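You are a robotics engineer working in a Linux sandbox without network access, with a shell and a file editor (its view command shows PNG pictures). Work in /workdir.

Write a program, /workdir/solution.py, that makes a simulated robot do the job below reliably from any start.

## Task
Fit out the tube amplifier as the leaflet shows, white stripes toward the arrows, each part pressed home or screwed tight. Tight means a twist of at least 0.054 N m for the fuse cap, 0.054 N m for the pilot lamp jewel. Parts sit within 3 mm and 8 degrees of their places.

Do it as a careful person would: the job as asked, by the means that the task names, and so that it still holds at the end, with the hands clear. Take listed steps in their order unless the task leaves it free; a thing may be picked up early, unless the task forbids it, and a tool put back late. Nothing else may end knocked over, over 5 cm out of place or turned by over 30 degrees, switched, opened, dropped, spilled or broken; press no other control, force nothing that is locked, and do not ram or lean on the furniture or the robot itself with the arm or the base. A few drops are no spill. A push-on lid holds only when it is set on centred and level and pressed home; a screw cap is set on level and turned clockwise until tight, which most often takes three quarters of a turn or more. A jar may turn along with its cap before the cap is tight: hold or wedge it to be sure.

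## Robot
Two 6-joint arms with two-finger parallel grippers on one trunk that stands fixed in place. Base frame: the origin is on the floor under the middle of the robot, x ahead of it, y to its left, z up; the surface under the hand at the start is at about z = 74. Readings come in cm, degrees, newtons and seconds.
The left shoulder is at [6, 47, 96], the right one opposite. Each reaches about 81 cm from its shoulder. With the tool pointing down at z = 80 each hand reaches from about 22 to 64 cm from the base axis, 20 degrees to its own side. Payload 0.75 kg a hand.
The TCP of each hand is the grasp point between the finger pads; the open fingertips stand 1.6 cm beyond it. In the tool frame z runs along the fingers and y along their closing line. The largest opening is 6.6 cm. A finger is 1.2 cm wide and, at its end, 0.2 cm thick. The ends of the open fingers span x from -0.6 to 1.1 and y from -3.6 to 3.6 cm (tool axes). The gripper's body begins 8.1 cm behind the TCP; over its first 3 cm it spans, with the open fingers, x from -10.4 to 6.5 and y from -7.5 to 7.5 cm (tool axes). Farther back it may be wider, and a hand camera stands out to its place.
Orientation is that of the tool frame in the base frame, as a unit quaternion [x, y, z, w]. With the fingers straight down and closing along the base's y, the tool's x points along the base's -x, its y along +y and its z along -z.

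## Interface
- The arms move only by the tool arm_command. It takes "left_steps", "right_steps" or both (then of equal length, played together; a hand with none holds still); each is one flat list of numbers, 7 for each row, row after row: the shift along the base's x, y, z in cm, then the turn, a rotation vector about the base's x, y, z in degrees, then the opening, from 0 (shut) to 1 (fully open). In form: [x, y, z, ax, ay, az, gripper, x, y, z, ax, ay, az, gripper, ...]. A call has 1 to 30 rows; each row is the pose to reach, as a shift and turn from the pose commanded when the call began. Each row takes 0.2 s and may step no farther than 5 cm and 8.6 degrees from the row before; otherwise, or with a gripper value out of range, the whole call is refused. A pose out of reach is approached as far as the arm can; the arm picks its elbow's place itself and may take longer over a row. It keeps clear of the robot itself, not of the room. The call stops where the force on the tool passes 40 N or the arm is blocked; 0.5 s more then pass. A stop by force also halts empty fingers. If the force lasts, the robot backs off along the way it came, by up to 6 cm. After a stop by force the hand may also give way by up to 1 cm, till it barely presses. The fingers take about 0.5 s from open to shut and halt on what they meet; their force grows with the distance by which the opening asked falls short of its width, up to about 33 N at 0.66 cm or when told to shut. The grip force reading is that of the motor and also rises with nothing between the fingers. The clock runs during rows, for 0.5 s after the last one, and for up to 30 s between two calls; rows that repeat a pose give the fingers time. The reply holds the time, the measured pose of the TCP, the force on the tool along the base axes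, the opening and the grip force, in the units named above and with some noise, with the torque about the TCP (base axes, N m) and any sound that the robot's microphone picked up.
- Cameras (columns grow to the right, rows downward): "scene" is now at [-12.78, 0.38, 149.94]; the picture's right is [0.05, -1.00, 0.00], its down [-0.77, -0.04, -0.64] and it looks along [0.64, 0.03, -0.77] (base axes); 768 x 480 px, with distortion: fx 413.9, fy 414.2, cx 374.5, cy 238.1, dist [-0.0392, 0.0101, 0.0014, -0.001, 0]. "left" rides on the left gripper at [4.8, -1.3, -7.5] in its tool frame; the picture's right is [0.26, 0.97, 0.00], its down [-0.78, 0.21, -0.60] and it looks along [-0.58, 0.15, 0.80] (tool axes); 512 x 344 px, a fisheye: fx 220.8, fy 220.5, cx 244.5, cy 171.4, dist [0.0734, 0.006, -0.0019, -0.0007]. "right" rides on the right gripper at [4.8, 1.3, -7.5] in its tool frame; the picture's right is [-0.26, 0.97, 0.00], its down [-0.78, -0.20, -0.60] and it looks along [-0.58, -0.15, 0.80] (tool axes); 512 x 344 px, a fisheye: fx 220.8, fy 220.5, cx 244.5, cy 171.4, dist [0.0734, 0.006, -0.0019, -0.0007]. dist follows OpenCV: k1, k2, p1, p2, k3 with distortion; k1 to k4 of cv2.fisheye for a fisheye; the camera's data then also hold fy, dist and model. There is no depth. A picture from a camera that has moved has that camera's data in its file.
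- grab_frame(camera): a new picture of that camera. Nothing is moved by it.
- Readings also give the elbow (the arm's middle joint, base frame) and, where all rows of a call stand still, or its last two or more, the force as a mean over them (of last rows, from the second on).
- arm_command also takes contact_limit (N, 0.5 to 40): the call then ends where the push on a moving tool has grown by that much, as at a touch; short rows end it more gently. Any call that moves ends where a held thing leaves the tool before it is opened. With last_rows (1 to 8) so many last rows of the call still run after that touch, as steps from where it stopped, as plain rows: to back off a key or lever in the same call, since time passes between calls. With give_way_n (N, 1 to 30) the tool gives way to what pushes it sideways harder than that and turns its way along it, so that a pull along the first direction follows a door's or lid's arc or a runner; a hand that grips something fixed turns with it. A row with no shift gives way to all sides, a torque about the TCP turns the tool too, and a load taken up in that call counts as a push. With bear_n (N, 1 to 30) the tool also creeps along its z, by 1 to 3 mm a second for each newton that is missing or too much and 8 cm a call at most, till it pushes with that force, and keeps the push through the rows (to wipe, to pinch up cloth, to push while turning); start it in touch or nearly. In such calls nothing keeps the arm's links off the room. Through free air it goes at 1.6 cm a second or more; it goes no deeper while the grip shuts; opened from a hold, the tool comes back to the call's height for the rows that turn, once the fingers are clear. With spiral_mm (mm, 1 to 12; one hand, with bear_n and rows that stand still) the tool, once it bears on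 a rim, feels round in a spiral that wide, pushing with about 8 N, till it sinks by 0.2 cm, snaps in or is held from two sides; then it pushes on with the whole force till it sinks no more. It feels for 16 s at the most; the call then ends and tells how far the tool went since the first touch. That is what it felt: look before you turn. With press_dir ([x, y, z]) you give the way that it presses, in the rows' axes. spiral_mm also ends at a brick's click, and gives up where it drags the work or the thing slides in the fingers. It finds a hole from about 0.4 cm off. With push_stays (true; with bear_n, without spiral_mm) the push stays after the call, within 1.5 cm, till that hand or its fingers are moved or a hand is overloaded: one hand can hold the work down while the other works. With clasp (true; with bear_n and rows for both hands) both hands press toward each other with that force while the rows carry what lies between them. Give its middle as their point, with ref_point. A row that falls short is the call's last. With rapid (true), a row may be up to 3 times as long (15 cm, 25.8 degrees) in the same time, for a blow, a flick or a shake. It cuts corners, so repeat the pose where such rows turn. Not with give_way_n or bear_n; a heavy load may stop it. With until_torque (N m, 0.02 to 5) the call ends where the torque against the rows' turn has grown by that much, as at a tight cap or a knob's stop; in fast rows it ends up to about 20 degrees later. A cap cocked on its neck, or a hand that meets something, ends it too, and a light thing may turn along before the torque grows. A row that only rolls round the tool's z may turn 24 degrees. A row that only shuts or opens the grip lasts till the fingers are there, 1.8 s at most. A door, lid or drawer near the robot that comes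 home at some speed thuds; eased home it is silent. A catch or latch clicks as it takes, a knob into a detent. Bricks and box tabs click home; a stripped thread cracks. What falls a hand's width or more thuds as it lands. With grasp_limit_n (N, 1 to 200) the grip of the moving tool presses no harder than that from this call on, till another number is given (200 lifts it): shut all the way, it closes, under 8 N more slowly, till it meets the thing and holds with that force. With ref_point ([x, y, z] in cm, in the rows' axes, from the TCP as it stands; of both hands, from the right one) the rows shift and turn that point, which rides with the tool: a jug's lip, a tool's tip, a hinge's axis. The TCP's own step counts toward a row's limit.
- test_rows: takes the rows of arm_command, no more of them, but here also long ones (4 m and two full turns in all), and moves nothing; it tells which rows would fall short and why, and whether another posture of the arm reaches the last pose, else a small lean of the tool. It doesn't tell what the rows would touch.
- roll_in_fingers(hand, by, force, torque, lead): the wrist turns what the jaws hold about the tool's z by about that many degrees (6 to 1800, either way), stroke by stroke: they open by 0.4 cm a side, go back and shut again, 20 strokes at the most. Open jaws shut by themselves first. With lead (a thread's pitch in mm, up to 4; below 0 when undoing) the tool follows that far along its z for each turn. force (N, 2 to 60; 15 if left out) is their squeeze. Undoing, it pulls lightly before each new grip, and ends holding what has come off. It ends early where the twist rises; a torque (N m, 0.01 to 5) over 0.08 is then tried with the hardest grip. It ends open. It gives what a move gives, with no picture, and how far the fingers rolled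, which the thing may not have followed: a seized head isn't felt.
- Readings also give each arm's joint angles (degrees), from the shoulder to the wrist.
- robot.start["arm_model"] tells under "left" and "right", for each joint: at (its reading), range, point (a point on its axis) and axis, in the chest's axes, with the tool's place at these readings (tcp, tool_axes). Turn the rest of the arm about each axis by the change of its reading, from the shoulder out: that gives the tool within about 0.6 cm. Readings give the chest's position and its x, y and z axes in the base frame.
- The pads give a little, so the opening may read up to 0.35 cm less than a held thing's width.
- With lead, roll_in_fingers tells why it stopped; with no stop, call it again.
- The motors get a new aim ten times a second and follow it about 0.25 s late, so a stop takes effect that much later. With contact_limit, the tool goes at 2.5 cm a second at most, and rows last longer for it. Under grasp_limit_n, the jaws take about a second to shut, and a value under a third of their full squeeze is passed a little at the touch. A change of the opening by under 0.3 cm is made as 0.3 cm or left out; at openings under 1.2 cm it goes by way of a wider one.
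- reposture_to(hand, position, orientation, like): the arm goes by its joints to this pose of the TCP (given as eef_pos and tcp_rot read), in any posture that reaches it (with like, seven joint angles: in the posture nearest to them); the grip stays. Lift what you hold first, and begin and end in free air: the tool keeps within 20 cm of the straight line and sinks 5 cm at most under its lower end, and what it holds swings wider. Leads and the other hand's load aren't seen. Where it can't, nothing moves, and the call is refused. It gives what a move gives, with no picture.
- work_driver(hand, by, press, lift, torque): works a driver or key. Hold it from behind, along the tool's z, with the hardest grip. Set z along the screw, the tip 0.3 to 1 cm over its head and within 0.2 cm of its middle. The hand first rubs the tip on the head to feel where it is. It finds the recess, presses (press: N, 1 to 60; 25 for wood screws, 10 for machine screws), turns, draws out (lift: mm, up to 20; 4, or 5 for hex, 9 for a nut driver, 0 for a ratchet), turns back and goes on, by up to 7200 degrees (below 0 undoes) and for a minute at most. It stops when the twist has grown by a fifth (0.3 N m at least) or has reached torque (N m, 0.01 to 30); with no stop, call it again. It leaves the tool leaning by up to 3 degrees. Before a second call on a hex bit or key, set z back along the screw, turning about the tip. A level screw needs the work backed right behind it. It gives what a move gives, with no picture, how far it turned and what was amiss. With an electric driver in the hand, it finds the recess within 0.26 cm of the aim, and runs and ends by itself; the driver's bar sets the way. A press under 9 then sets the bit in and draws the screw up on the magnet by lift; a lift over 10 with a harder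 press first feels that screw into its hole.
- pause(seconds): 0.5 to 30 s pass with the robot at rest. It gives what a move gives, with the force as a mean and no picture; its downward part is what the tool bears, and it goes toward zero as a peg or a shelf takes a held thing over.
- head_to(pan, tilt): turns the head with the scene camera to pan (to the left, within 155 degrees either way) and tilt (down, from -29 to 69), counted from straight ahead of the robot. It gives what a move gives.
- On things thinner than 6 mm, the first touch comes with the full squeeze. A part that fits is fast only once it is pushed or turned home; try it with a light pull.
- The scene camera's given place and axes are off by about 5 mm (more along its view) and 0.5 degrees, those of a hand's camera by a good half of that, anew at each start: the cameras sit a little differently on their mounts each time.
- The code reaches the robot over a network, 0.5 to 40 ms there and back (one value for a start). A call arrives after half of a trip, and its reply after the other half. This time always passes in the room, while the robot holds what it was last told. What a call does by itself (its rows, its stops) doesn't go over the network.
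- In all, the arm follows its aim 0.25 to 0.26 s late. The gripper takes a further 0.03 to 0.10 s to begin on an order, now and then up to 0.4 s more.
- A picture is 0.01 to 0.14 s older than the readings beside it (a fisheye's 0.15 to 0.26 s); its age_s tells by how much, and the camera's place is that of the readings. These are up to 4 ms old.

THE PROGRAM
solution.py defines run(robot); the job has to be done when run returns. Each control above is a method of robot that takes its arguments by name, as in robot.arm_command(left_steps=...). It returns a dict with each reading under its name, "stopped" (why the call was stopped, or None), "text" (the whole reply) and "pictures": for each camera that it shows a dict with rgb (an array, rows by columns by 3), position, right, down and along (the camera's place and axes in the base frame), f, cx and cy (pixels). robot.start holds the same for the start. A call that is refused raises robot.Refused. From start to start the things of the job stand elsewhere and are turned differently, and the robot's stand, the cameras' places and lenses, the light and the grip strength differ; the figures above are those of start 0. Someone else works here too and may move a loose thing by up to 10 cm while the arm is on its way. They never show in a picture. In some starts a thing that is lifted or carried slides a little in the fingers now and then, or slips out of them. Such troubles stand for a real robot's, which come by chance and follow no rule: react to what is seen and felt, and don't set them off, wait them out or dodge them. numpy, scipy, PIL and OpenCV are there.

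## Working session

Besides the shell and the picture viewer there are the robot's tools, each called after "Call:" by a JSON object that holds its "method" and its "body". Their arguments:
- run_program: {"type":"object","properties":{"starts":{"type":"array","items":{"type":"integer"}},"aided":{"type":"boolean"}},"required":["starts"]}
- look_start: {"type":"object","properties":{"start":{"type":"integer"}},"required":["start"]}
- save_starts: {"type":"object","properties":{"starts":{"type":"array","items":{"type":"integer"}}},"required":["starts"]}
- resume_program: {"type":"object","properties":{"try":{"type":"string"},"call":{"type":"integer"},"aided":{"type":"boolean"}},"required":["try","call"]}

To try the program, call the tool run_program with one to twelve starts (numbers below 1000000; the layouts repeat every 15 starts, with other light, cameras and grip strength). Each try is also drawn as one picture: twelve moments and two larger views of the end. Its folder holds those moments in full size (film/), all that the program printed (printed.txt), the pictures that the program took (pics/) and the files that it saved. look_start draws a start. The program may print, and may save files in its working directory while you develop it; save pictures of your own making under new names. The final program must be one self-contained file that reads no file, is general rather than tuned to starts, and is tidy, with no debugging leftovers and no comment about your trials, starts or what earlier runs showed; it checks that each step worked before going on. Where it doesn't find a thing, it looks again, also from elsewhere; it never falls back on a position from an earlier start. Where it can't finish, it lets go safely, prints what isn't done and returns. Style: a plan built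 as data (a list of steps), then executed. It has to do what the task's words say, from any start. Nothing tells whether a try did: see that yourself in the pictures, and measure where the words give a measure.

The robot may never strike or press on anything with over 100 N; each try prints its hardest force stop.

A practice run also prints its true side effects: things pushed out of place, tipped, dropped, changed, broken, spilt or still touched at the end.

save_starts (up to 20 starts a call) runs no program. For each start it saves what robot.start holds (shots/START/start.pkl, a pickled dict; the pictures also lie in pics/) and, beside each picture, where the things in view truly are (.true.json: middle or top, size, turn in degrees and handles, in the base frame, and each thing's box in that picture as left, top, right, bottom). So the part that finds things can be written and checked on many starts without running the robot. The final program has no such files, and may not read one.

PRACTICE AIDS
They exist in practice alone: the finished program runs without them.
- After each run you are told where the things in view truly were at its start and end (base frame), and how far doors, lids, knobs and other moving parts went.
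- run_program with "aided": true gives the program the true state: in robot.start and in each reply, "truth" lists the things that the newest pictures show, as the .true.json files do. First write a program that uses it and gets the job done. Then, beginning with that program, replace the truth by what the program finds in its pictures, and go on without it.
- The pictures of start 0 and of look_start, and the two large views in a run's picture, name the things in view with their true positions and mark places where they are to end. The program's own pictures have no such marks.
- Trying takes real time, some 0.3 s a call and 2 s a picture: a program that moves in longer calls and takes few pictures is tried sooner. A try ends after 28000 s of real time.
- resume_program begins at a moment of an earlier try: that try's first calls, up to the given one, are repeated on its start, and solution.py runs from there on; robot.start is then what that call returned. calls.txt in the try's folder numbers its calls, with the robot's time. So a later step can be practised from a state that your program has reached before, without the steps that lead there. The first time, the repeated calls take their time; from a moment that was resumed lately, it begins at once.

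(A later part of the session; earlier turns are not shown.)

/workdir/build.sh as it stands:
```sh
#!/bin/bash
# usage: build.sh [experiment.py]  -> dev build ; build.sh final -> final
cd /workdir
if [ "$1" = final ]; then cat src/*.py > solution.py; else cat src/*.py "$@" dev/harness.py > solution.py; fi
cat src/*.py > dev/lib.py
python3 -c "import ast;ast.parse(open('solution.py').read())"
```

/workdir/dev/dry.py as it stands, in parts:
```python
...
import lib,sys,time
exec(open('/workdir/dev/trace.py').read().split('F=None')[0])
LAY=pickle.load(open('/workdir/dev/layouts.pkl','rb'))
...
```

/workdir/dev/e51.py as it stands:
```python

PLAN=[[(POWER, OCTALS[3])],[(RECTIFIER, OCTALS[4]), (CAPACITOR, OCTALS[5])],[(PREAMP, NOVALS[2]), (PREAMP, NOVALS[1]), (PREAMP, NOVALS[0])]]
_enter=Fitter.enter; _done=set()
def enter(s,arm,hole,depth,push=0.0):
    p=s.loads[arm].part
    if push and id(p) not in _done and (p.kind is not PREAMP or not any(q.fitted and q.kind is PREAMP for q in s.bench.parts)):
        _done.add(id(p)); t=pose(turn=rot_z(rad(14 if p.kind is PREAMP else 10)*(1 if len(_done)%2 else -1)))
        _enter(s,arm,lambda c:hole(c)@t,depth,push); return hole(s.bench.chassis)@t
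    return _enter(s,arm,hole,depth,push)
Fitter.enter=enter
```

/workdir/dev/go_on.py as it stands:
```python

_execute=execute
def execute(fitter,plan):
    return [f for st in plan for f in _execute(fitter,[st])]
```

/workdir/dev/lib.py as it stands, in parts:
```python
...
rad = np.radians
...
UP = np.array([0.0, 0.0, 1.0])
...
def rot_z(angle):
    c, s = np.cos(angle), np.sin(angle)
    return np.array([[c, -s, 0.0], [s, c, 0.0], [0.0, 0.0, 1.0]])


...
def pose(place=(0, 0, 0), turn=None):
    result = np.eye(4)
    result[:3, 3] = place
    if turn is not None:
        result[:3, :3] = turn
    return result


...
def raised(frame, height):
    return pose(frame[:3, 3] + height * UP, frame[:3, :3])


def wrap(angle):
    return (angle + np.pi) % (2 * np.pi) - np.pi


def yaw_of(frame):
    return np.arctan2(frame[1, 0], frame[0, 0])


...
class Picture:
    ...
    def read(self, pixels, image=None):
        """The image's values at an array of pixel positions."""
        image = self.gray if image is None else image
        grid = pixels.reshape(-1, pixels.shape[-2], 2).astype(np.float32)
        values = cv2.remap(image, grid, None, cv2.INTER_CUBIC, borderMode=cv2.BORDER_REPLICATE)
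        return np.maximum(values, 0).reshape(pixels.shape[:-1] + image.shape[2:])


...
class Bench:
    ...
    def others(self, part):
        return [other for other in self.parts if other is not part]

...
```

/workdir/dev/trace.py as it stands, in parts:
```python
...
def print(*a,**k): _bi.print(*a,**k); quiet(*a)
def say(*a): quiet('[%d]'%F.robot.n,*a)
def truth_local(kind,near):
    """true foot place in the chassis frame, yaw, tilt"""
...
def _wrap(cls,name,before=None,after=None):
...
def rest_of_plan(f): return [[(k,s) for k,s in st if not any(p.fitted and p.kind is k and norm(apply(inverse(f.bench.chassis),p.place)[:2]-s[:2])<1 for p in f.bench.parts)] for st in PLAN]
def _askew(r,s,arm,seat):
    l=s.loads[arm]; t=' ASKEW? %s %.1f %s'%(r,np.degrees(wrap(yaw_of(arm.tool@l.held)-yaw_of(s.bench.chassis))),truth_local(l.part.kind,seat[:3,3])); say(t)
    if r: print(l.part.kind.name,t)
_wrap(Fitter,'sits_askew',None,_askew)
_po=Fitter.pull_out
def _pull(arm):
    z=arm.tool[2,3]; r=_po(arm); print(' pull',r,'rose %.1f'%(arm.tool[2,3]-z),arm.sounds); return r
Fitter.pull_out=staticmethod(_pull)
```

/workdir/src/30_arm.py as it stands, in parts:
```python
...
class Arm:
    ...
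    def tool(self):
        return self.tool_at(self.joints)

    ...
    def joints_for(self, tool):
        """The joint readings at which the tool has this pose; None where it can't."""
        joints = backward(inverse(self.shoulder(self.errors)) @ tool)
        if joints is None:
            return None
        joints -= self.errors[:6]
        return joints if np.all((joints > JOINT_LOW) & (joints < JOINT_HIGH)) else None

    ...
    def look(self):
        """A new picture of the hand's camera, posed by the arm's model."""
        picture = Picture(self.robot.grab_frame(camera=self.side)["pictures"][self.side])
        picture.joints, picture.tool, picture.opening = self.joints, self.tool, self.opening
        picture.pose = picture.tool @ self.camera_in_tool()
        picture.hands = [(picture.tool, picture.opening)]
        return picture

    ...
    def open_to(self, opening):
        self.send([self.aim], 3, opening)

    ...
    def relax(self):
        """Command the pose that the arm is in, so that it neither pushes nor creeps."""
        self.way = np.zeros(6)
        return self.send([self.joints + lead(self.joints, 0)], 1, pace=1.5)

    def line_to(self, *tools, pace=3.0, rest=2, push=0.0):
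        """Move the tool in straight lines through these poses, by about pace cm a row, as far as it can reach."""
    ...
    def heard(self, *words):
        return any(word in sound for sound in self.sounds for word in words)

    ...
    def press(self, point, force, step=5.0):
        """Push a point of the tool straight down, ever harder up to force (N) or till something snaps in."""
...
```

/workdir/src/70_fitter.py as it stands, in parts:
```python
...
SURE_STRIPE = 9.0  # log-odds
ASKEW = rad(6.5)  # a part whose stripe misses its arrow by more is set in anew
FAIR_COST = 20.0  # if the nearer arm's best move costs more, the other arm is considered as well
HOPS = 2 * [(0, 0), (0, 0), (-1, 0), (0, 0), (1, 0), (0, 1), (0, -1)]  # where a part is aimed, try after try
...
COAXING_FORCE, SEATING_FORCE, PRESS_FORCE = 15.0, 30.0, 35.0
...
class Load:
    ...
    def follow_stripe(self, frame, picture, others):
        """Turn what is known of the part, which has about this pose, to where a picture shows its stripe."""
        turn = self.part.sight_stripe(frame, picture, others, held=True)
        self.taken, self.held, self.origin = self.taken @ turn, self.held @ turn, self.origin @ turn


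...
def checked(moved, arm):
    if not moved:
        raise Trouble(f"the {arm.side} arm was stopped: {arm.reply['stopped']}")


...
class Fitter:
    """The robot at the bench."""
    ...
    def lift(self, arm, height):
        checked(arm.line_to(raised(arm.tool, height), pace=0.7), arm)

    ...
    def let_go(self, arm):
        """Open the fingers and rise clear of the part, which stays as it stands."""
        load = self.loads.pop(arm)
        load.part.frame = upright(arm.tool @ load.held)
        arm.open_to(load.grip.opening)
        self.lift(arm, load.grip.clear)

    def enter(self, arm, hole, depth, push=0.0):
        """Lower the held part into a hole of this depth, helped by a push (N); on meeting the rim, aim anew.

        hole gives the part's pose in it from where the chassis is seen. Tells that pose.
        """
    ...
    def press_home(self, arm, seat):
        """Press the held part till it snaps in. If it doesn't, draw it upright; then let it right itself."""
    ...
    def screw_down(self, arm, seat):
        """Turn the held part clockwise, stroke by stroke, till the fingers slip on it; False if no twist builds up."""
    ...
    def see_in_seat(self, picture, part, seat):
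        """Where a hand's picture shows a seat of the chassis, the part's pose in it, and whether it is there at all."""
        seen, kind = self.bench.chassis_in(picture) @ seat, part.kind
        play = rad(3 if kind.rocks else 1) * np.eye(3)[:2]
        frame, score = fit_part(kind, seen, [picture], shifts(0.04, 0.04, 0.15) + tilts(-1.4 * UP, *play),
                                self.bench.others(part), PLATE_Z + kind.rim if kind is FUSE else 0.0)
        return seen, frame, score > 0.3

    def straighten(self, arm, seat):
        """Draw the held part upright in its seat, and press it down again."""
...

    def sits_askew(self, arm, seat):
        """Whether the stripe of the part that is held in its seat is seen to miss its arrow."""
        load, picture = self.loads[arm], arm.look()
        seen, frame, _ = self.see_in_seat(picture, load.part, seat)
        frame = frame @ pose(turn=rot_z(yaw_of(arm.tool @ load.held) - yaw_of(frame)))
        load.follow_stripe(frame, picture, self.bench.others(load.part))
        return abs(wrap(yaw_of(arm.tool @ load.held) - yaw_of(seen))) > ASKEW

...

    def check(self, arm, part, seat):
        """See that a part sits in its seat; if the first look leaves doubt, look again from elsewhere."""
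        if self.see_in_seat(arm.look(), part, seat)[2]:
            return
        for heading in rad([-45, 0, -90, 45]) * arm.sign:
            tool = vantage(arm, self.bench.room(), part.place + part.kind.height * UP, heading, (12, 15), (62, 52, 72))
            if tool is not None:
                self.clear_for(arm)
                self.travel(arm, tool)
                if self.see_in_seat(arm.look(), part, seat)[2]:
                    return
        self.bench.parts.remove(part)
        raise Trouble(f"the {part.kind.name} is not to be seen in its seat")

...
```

```bash
cd /workdir && cp -r src dev/src_057 && python3 - <<'E'
p='src/70_fitter.py'; s=open(p).read()
s=s.replace('''ASKEW = rad(6.5)  # a part whose stripe misses its arrow by more is set in anew
''','''ASKEW, TOO_ASKEW = rad(6.5), rad(8)  # a stripe that misses its arrow by more is worth mending, or has to be mended
''')
s=s.replace('''        arm.open_to(load.grip.opening)
        self.lift(arm, load.grip.clear)

''','''        arm.open_to(load.grip.opening)
        clear = raised(arm.tool, load.grip.clear)
        if arm.joints_for(clear) is None:  # at the end of its reach, the hand draws back along its fingers
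            clear = arm.tool @ pose(load.grip.clear / arm.tool[2, 2] * UP)
        checked(arm.line_to(clear, pace=0.7), arm)

''')
old=s[s.index('    def sits_askew'):s.index('    def check(self')]
new='''    def stripe_miss(self, arm, seat):
        """By what angle the stripe of the part that is held in its seat is seen to miss its arrow."""
        load, picture = self.loads[arm], arm.look()
        seen, frame, _ = self.see_in_seat(picture, load.part, seat)
        frame = frame @ pose(turn=rot_z(yaw_of(arm.tool @ load.held) - yaw_of(frame)))
        load.follow_stripe(frame, picture, self.bench.others(load.part))
        return abs(wrap(yaw_of(arm.tool @ load.held) - yaw_of(seen)))

    def pull_out(self, arm, seat):
        """Draw the held part out of its seat; if it holds fast, leave it pressed down and tell False."""
        start, load = arm.tool, self.loads[arm]
        arm.sounds.clear()
        for reach in (3.0, 4.5):
            if arm.heard("pop") or not arm.line_to(raised(start, reach), pace=0.3):
                break
        arm.relax()
        if arm.heard("pop"):
            return True
        arm.press(load.foot, COAXING_FORCE)
        if load.part.kind.rocks:
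            self.straighten(arm, seat)
        return False

    def fasten(self, arm, seat):
        """Bring the held part home in a seat of the chassis; tells what is left amiss with it, if anything."""
        kind = self.loads[arm].part.kind
        for last_time in (False, False, True):
            arm.sounds.clear()
            seen = self.enter(arm, lambda chassis: chassis @ raised(seat, kind.short),
                              kind.rim - kind.home - kind.short, COAXING_FORCE * (kind.fastening == "snap"))
            if kind.fastening == "screw":
                return None if self.screw_down(arm, seen) else "does not get tight"
            if kind.fastening == "snap":
                self.press_home(arm, seen)
            if kind.rocks:
                self.straighten(arm, seat)
            miss = self.stripe_miss(arm, seat) if kind.stripe else 0.0
            if miss < ASKEW or last_time or not self.pull_out(arm, seat):
                return None if miss < TOO_ASKEW else "sits with its stripe askew"

'''
s=s.replace(old,new)
open(p,'w').write(s)
p='dev/trace.py'; s=open(p).read()
i=s.index('def _askew(')
s=s[:i]+'''def _askew(r,s,arm,seat):
    l=s.loads[arm]; t=' MISS %.1f %.1f %s'%(np.degrees(r),np.degrees(wrap(yaw_of(arm.tool@l.held)-yaw_of(s.bench.chassis))),truth_local(l.part.kind,seat[:3,3])); say(t)
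    if r>ASKEW: print(l.part.kind.name,t)
_wrap(Fitter,'stripe_miss',None,_askew)
_po=Fitter.pull_out
def _pull(s,arm,seat):
    z=arm.tool[2,3]; r=_po(s,arm,seat); print(' pull',r,'rose %.1f'%(arm.tool[2,3]-z),arm.sounds); return r
Fitter.pull_out=_pull
'''
open(p,'w').write(s)
E
sed -n '/def line_to/,/def step_toward/p' src/30_arm.py | head -5; awk 'length>120' src/*.py
```

```text
    def line_to(self, *tools, pace=3.0, rest=2, push=0.0):
        """Move the tool in straight lines through these poses, by about pace cm a row, as far as it can reach."""
        path, last = [], self.tool
        for tool in tools:
            step = difference(tool, last)
```

```bash
cd /workdir && ./build.sh dev/trace.py dev/go_on.py dev/e51.py && python3 -m pyflakes dev/lib.py 2>/dev/null | head
```

```text
(no output)
```

Call:
{"method": "run_program", "body": {"starts": [145,149,150], "aided": true}}

```text
start 145: the program ran to its end; ended at 646 s after 422 calls; force stops 0; side effects: none; picture: runs/058_start145/film.png
truly, at the start (base frame, cm): amplifier chassis middle [58.1, -2.6, 80.1], turned -84.0 degrees; power tube middle [65.5, 39.3, 80.2], turned -63.0 degrees; power tube middle [66.3, 32.9, 80.2], turned -118.0 degrees; power tube middle [67.1, 26.5, 80.2], turned -83.0 degrees; power tube middle [59.6, 38.5, 80.2], turned -28.0 degrees; rectifier tube middle [63.2, -36.2, 81.0], turned -109.0 degrees; plug-in capacitor middle [62.4, -29.4, 79.2], turned -54.0 degrees; plug-in capacitor middle [63.9, -42.3, 79.2], turned -134.0 degrees; preamp tube middle [60.3, 32.2, 78.3], turned -103.0 degrees; tube shield middle [37.4, 23.9, 77.1], turned -57.0 degrees; control knob middle [32.8, -21.5, 75.0], turned -73.0 degrees; preamp tube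 middle [61.1, 25.8, 78.3], turned -43.0 degrees; tube shield middle [43.0, 19.9, 77.1], turned -73.0 degrees; control knob middle [46.7, -34.9, 75.0], turned -111.0 degrees; preamp tube middle [55.5, 25.1, 78.3], turned -73.0 degrees; tube shield middle [45.8, 28.5, 77.1], turned -88.0 degrees
truly, at the end (base frame, cm): amplifier chassis middle [58.1, -2.6, 80.1], turned -84.0 degrees; power tube middle [65.5, 39.2, 80.2], turned -63.0 degrees; power tube middle [59.1, -5.4, 85.3], turned -85.0 degrees; power tube middle [67.1, 26.5, 80.2], turned -83.0 degrees; power tube middle [59.7, 38.7, 80.2], turned -23.0 degrees; rectifier tube middle [59.7, -11.2, 86.0], turned -84.0 degrees; plug-in capacitor middle [62.4, -29.4, 79.2], turned -54.0 degrees; plug-in capacitor middle [60.3, -17.0, 84.3], turned -83.0 degrees; preamp tube middle [52.3, 8.5, 82.7], turned -84.0 degrees; tube shield middle [37.4, 23.9, 77.1], turned -57.0 degrees; control knob middle [32.8, -21.5, 75.0], turned -73.0 degrees; preamp tube middle [53.5, -3.1, 82.7], turned -85.0 degrees; tube shield middle [43.0, 19.9, 77.1], turned -73.0 degrees; control knob middle [46.7, -34.9, 75.0], turned -111.0 degrees; preamp tube middle [52.9, 2.7, 82.7], turned -83.0 degrees; tube shield middle [45.8, 28.5, 77.1], turned -88.0 degrees
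fit: the power tube can't be set in with this grip
power tube  MISS 8.9 -8.9 TRUE d [-0.01 -0.3   0.  ] yaw -9 tilt 0
 pull True rose 2.6 ['pop']
rectifier  MISS 11.3 11.2 TRUE d [ 0.02 -0.31  0.  ] yaw 10 tilt 0
 pull True rose 3.2 ['pop']
capacitor  MISS 10.0 -9.8 TRUE d [ 0.05 -0.32  0.  ] yaw -10 tilt 0
 pull True rose 4.4 ['pop']
preamp tube  MISS 12.5 12.5 TRUE d [-0.08 -0.22  0.  ] yaw 13 tilt 1
 pull True rose 3.1 ['pop']
All parts are fitted.
real time 680, cpu 44, calls 422

start 149: the program ran to its end; ended at 692 s after 465 calls; force stops 1, the hardest at 40 N; side effects: none; picture: runs/058_start149/film.png
truly, at the start (base frame, cm): amplifier chassis middle [55.9, -2.4, 80.1], turned -86.0 degrees; power tube middle [69.0, 37.8, 80.2], turned -92.0 degrees; power tube middle [66.5, 31.8, 80.2], turned -147.0 degrees; power tube middle [64.1, 25.9, 80.2], turned -112.0 degrees; power tube middle [63.4, 40.0, 80.2], turned -57.0 degrees; rectifier tube middle [65.0, -36.1, 81.0], turned -109.0 degrees; plug-in capacitor middle [64.2, -29.4, 79.2], turned -54.0 degrees; plug-in capacitor middle [65.6, -42.3, 79.2], turned -134.0 degrees; preamp tube middle [61.0, 34.1, 78.3], turned -132.0 degrees; tube shield middle [32.1, 17.9, 77.1], turned -63.0 degrees; control knob middle [35.0, -13.4, 75.0], turned -63.0 degrees; preamp tube middle [58.6, 28.2, 78.3], turned -72.0 degrees; tube shield middle [35.4, 24.5, 77.1], turned -62.0 degrees; control knob middle [33.0, -26.6, 75.0], turned -55.0 degrees; preamp tube middle [53.4, 30.3, 78.3], turned -102.0 degrees; tube shield middle [41.3, 29.8, 77.1], turned -65.0 degrees
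truly, at the end (base frame, cm): amplifier chassis middle [55.9, -2.4, 80.1], turned -86.0 degrees; power tube middle [69.0, 37.8, 80.2], turned -92.0 degrees; power tube middle [66.6, 31.9, 80.2], turned -147.0 degrees; power tube middle [64.2, 25.9, 80.2], turned -112.0 degrees; power tube middle [56.9, -5.2, 85.3], turned -85.0 degrees; rectifier tube middle [57.4, -11.0, 86.0], turned -86.0 degrees; plug-in capacitor middle [64.2, -29.4, 79.2], turned -54.0 degrees; plug-in capacitor middle [57.8, -16.8, 84.3], turned -86.0 degrees; preamp tube middle [51.3, -2.7, 82.7], turned -84.0 degrees; tube shield middle [32.1, 17.9, 77.1], turned -63.0 degrees; control knob middle [35.0, -13.4, 75.0], turned -63.0 degrees; preamp tube middle [50.4, 8.8, 82.7], turned -84.0 degrees; tube shield middle [35.4, 24.5, 77.1], turned -62.0 degrees; control knob middle [33.0, -26.6, 75.0], turned -55.0 degrees; preamp tube middle [50.9, 3.1, 82.7], turned -85.0 degrees; tube shield middle [41.3, 29.8, 77.1], turned -65.0 degrees
power tube  MISS 10.0 10.1 TRUE d [-0.04 -0.2   0.  ] yaw 10 tilt 0
 pull True rose 3.9 ['pop']
rectifier  MISS 10.4 -10.4 TRUE d [-0.02 -0.1   0.  ] yaw -10 tilt 0
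 pull True rose 3.0 ['pop']
capacitor  MISS 7.6 7.5 TRUE d [-0.   -0.11  0.  ] yaw 9 tilt 0
 pull True rose 2.9 ['pop']
preamp tube  MISS 15.8 -15.7 TRUE d [-0.02 -0.21  0.  ] yaw -14 tilt 0
 pull True rose 3.3 ['pop']
All parts are fitted.
real time 749, cpu 42, calls 465

start 150: the program ran to its end; ended at 572 s after 375 calls; force stops 0; side effects: none; picture: runs/058_start150/film.png
truly, at the start (base frame, cm): amplifier chassis middle [47.4, 8.9, 80.1], turned -89.0 degrees; power tube middle [66.8, 47.5, 80.2], turned -79.0 degrees; power tube middle [65.8, 41.1, 80.2], turned -134.0 degrees; power tube middle [64.9, 34.8, 80.2], turned -99.0 degrees; power tube middle [60.8, 48.4, 80.2], turned -44.0 degrees; rectifier tube middle [69.7, -23.5, 81.0], turned -111.0 degrees; plug-in capacitor middle [69.3, -16.7, 79.2], turned -56.0 degrees; plug-in capacitor middle [70.1, -29.7, 79.2], turned -136.0 degrees; preamp tube middle [59.9, 42.0, 78.3], turned -119.0 degrees; tube shield middle [28.8, 26.9, 77.1], turned -113.0 degrees; control knob middle [34.4, -13.6, 75.0], turned -103.0 degrees; preamp tube middle [58.9, 35.7, 78.3], turned -59.0 degrees; tube shield middle [46.5, 42.5, 77.1], turned -65.0 degrees; control knob middle [53.8, -27.0, 75.0], turned -65.0 degrees; preamp tube middle [53.4, 36.5, 78.3], turned -89.0 degrees; tube shield middle [42.9, 31.2, 77.1], turned -113.0 degrees
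truly, at the end (base frame, cm): amplifier chassis middle [47.4, 8.9, 80.1], turned -89.0 degrees; power tube middle [66.8, 47.5, 80.2], turned -79.0 degrees; power tube middle [65.8, 41.1, 80.2], turned -134.0 degrees; power tube middle [64.9, 34.8, 80.2], turned -99.0 degrees; power tube middle [48.3, 6.0, 85.3], turned -89.0 degrees; rectifier tube middle [48.4, 0.2, 86.0], turned -89.0 degrees; plug-in capacitor middle [69.3, -16.7, 79.2], turned -56.0 degrees; plug-in capacitor middle [48.5, -5.6, 84.3], turned -78.0 degrees; preamp tube middle [42.7, 20.5, 82.7], turned -88.0 degrees; tube shield middle [28.8, 26.9, 77.1], turned -113.0 degrees; control knob middle [34.4, -13.6, 75.0], turned -103.0 degrees; preamp tube middle [42.8, 8.9, 82.7], turned -88.0 degrees; tube shield middle [46.5, 42.5, 77.1], turned -65.0 degrees; control knob middle [53.8, -27.0, 75.0], turned -65.0 degrees; preamp tube middle [42.7, 14.7, 82.7], turned -89.0 degrees; tube shield middle [42.9, 31.2, 77.1], turned -113.0 degrees
power tube  MISS 9.7 9.8 TRUE d [ 0.02 -0.15  0.  ] yaw 10 tilt 0
 pull True rose 3.0 ['pop']
rectifier  MISS 9.5 -9.4 TRUE d [ 0.02 -0.15  0.  ] yaw -10 tilt 0
 pull True rose 2.8 ['pop']
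capacitor  MISS 11.5 11.3 TRUE d [ 0.02 -0.25  0.  ] yaw 12 tilt 0
 pull False rose 0.2 []
fit: the capacitor sits with its stripe askew
fit: a capacitor sits badly in this seat already
fit: a capacitor sits badly in this seat already
fit: a capacitor sits badly in this seat already
fit: a capacitor sits badly in this seat already
preamp tube  MISS 16.5 -16.4 TRUE d [-0.08 -0.2   0.  ] yaw -16 tilt 0
 pull True rose 3.2 ['pop']
Not done: the capacitor at 14.5, 1.0 cm from the middle of the chassis.
real time 625, cpu 42, calls 375
```

```bash
cd /workdir && for d in runs/03[2-9]_start* runs/04[0-3]_start*; do f=$d/printed.txt; [ -f $f ] && grep -v "^ \|real time\|All parts\|^\[\|^$" $f | sed "s|^|$(basename $d): |" | cut -c1-170; done | head -90
```

```text
032_start66: fit: the fuse does not find its seat
032_start67: fit: the fingers did not close on the preamp tube
032_start67: fit: the preamp tube is not where it was
032_start67: fit: the preamp tube is not where it was
032_start67: fit: the preamp tube is not where it was
032_start67: fit: the preamp tube is not where it was
032_start67: fit: the preamp tube is not where it was
032_start67: fit: the preamp tube is not where it was
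032_start67: fit: the fuse cap is not where it was
032_start67: fit: the jewel does not get tight
032_start67: fit: no jewel is to be seen
032_start67: fit: no jewel is to be seen
032_start67: fit: no jewel is to be seen
032_start67: fit: no jewel is to be seen
032_start67: Not done: the preamp tube at -11.6, -4.4 cm from the middle of the chassis.
032_start67: Not done: the jewel at -15.0, -9.0 cm from the middle of the chassis.
032_start68: fit: the jewel does not get tight
032_start68: fit: no jewel is to be seen
032_start68: fit: no jewel is to be seen
032_start68: fit: no jewel is to be seen
032_start68: fit: no jewel is to be seen
032_start68: Not done: the jewel at -15.0, -9.0 cm from the middle of the chassis.
032_start71: fit: the power tube is not to be seen in its seat
032_start71: fit: the left arm was stopped: stopped in row 11 (left hand): the force on the tool passed its limit at 40 N (the readings are from after the stop); the comm
032_start71: recover: the power tube can't be set in with this grip
032_start71: recover: the power tube can't be set in with this grip
032_start71: Not done: the power tube at 2.9, 1.0 cm from the middle of the chassis.
032_start71: Not done: the power tube at -2.9, 1.0 cm from the middle of the chassis.
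032_start71: Not done: the power tube at -8.7, 1.0 cm from the middle of the chassis.
032_start71: Not done: the power tube at -14.5, 1.0 cm from the middle of the chassis.
032_start72: fit: the jewel does not get tight
032_start72: fit: no jewel is to be seen
032_start72: fit: no jewel is to be seen
032_start72: fit: no jewel is to be seen
032_start72: fit: no jewel is to be seen
032_start72: Not done: the jewel at -15.0, -9.0 cm from the middle of the chassis.
032_start74: fit: the power tube is not between the fingers
032_start74: fit: the power tube is not where it was
032_start74: fit: the power tube is not between the fingers
032_start74: fit: the power tube is not where it was
032_start74: fit: the power tube is not between the fingers
032_start74: fit: the power tube is not where it was
032_start74: fit: the power tube is not between the fingers
032_start74: fit: the power tube is not where it was
032_start74: fit: the power tube is not between the fingers
032_start74: fit: the power tube is not where it was
032_start74: fit: the power tube is not between the fingers
032_start74: fit: the power tube is not where it was
032_start74: fit: the power tube is not where it was
032_start74: fit: the power tube is not where it was
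032_start74: fit: the power tube is not where it was
032_start74: fit: the power tube is not where it was
032_start74: fit: the power tube is not where it was
032_start74: fit: the power tube is not between the fingers
032_start74: fit: the power tube is not where it was
032_start74: fit: the power tube is not where it was
032_start74: fit: the rectifier is not where it was
032_start74: fit: the rectifier is not where it was
032_start74: fit: the rectifier is not where it was
032_start74: fit: the rectifier is not between the fingers
032_start74: fit: the rectifier does not find its seat
032_start74: fit: the capacitor is not where it was
032_start74: fit: the capacitor is not between the fingers
032_start74: fit: the capacitor is not where it was
032_start74: fit: the capacitor is not where it was
032_start74: fit: the capacitor is not where it was
032_start74: fit: the fuse is not where it was
032_start74: fit: the fuse is not where it was
032_start74: fit: the fuse is not where it was
032_start74: fit: the fuse is not where it was
032_start74: fit: the fuse is not where it was
032_start74: fit: the preamp tube is not where it was
032_start74: fit: the fingers did not close on the preamp tube
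032_start74: fit: the fuse cap is not where it was
032_start74: fit: the fuse cap is not where it was
032_start74: fit: the fuse cap is not where it was
032_start74: fit: no fuse cap can be brought to its place
032_start74: fit: no fuse cap can be brought to its place
032_start74: fit: the shield is not where it was
032_start74: fit: the shield is not where it was
032_start74: fit: the shield is not where it was
032_start74: fit: the shield is not where it was
032_start74: fit: the shield is not where it was
032_start74: fit: the shield is not where it was
032_start74: fit: the jewel is not where it was
032_start74: fit: the jewel is not where it was
032_start74: fit: the knob is not where it was
032_start74: fit: the knob is not where it was
032_start74: fit: the knob is not where it was
032_start74: fit: the knob is not where it was
```

```bash
cd /workdir && for d in runs/03[5-9]_start* runs/04[0-3]_start*; do f=$d/printed.txt; [ -f $f ] && grep -v "^ \|real time\|All parts\|^\[\|^$" $f | uniq -c | sed "s|^|$(basename $d): |" | cut -c1-190; done | head -70; ls -d runs/03[5-9]_start* runs/04[0-3]_start* | wc -l
```

```text
035_start91:       1 fit: the power tube does not find its seat
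036_start100:       2 fit: the shield is not where it was
036_start100:       1 fit: the jewel is not where it was
036_start96:       1 fit: the fuse is not where it was
037_start88:       1 fit: the right arm was stopped: stopped in row 6 (right hand): the held thing left the tool; the commanded pose is now the measured one
038_start104:       4 fit: there is no free way for the right arm
038_start104:       2 recover: there is no free way for the right arm
038_start104:       1 park: there is no free way for the right arm
038_start104:       1 Not done: the capacitor at 12.2, -4.4 cm from the middle of the chassis.
038_start95:       1 fit: there is no free way for the right arm
039_start107:       1 fit: the right arm was stopped: stopped in row 8 (right hand): the force on the tool passed its limit at 40 N (the readings are from after the stop); the commanded pose
039_start109:       1 fit: the fuse cap is not where it was
039_start110:       1 fit: the knob is not where it was
040_start119:       1 fit: the preamp tube is not where it was
040_start122:       1 set_up: the left hand's camera can't make out the chassis
040_start122:       1 Not done: the power tube at 2.9, 1.0 cm from the middle of the chassis.
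040_start122:       1 Not done: the power tube at -2.9, 1.0 cm from the middle of the chassis.
040_start122:       1 Not done: the power tube at -8.7, 1.0 cm from the middle of the chassis.
040_start122:       1 Not done: the power tube at -14.5, 1.0 cm from the middle of the chassis.
040_start122:       1 Not done: the rectifier at 8.7, 1.0 cm from the middle of the chassis.
040_start122:       1 Not done: the capacitor at 14.5, 1.0 cm from the middle of the chassis.
040_start122:       1 Not done: the capacitor at 12.2, -4.4 cm from the middle of the chassis.
040_start122:       1 Not done: the fuse at 5.8, -4.4 cm from the middle of the chassis.
040_start122:       1 Not done: the preamp tube at 0.0, -4.4 cm from the middle of the chassis.
040_start122:       1 Not done: the preamp tube at -5.8, -4.4 cm from the middle of the chassis.
040_start122:       1 Not done: the preamp tube at -11.6, -4.4 cm from the middle of the chassis.
040_start122:       1 Not done: the fuse cap at 5.8, -4.4 cm from the middle of the chassis.
040_start122:       1 Not done: the shield at 0.0, -4.4 cm from the middle of the chassis.
040_start122:       1 Not done: the shield at -5.8, -4.4 cm from the middle of the chassis.
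040_start122:       1 Not done: the shield at -11.6, -4.4 cm from the middle of the chassis.
040_start122:       1 Not done: the jewel at -15.0, -9.0 cm from the middle of the chassis.
040_start122:       1 Not done: the knob at 2.5, -8.8 cm from the middle of the chassis.
040_start122:       1 Not done: the knob at 8.5, -8.8 cm from the middle of the chassis.
040_start122:       1 Not done: the knob at 14.5, -8.8 cm from the middle of the chassis.
040_start124:       1 fit: the knob is not where it was
042_start122:       1 l n8 minmarks 5 res 0.06cm 0.18° err [-2  0  0  4 -1  3] | r n8 minmarks 12 res 0.04cm 0.11° err [ 0  0  0 -1  2 -1]
042_start122:       1 parts 19
042_start129:       1 l n8 minmarks 5 res 0.09cm 0.20° err [ 0  1 -1  2  2 -1] | r n8 minmarks 15 res 0.07cm 0.15° err [ 1  0  0 -1  0  2]
042_start129:       1 parts 19
042_start130:       1 l n8 minmarks 5 res 0.06cm 0.13° err [0 0 0 1 1 1] | r n8 minmarks 14 res 0.05cm 0.10° err [-1  0  0  2  1  4]
042_start130:       1 parts 19
042_start131:       1 l n8 minmarks 7 res 0.05cm 0.08° err [ 0  0  0  0 -2  3] | r n8 minmarks 13 res 0.04cm 0.09° err [-1  0  0  1  0 -1]
042_start131:       1 parts 19
042_start132:       1 l n8 minmarks 7 res 0.05cm 0.17° err [ 1  0  0 -2  2  4] | r n8 minmarks 16 res 0.03cm 0.12° err [ 0  0  0  2  0 -3]
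042_start132:       1 parts 19
042_start133:       1 l n8 minmarks 8 res 0.06cm 0.10° err [-1  0  0  2 -1  0] | r n8 minmarks 11 res 0.03cm 0.09° err [ 1  0  0 -3  0  1]
042_start133:       1 parts 19
042_start134:       1 l n8 minmarks 5 res 0.05cm 0.11° err [ 0  0  0 -1  0  6] | r n8 minmarks 14 res 0.04cm 0.13° err [ 0  0 -1 -1  3 -2]
042_start134:       1 parts 19
042_start135:       1 l n8 minmarks 10 res 0.05cm 0.11° err [0 0 0 0 0 0] | r n8 minmarks 13 res 0.03cm 0.11° err [0 0 0 0 0 0]
042_start135:       1 parts 19
042_start136:       1 l n8 minmarks 10 res 0.07cm 0.20° err [ 0  0  0 -1 -1 -2] | r n8 minmarks 13 res 0.06cm 0.17° err [ 0  0  0 -1  0  1]
042_start136:       1 parts 19
042_start137:       1 l n8 minmarks 6 res 0.06cm 0.15° err [-2  0  0  4 -1  3] | r n8 minmarks 11 res 0.06cm 0.16° err [ 0  0  0 -1  1  0]
042_start137:       1 parts 19
042_start138:       1 l n8 minmarks 6 res 0.10cm 0.18° err [ 0  0  0  1  1 -2] | r n8 minmarks 11 res 0.04cm 0.08° err [ 1  0  0 -1  1  2]
042_start138:       1 parts 19
042_start139:       1 l n8 minmarks 8 res 0.08cm 0.17° err [-1  1 -1  3 -1  1] | r n8 minmarks 12 res 0.02cm 0.07° err [ 0  0  0 -2 -1  6]
042_start139:       1 parts 19
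043_start141:       1 fit: the fuse is not where it was
043_start145:       1 fit: the knob is not where it was
043_start146:       1 fit: the knob is not where it was
043_start147:       1 fit: the right arm was stopped: stopped in row 9 (right hand): the held thing left the tool; the commanded pose is now the measured one
043_start147:       1 fit: the knob is not where it was
043_start150:       1 fit: the fingers did not close on the rectifier
80
```

```bash
cd /workdir && ./build.sh final && cp -r src dev/src_059 && cp solution.py dev/solution_059.py && md5sum solution.py && awk 'length>120' solution.py; grep -n "open(\|pickle\|truth\|start [0-9]" solution.py; python3 -c "
import ast,re
src=open('solution.py').read(); t=ast.parse(src)
names=[n.name for n in ast.walk(t) if isinstance(n,(ast.FunctionDef,ast.ClassDef))]
for n in t.body:
    if isinstance(n,ast.Assign):
        for x in ast.walk(n.targets[0]):
            if isinstance(x,ast.Name): names.append(x.id)
print([n for n in names if len(re.findall(r'\b'+n+r'\b',src))<2])"
```

```text
cd1b48efb675fc19027f729b0300bd9b  solution.py
[]
```

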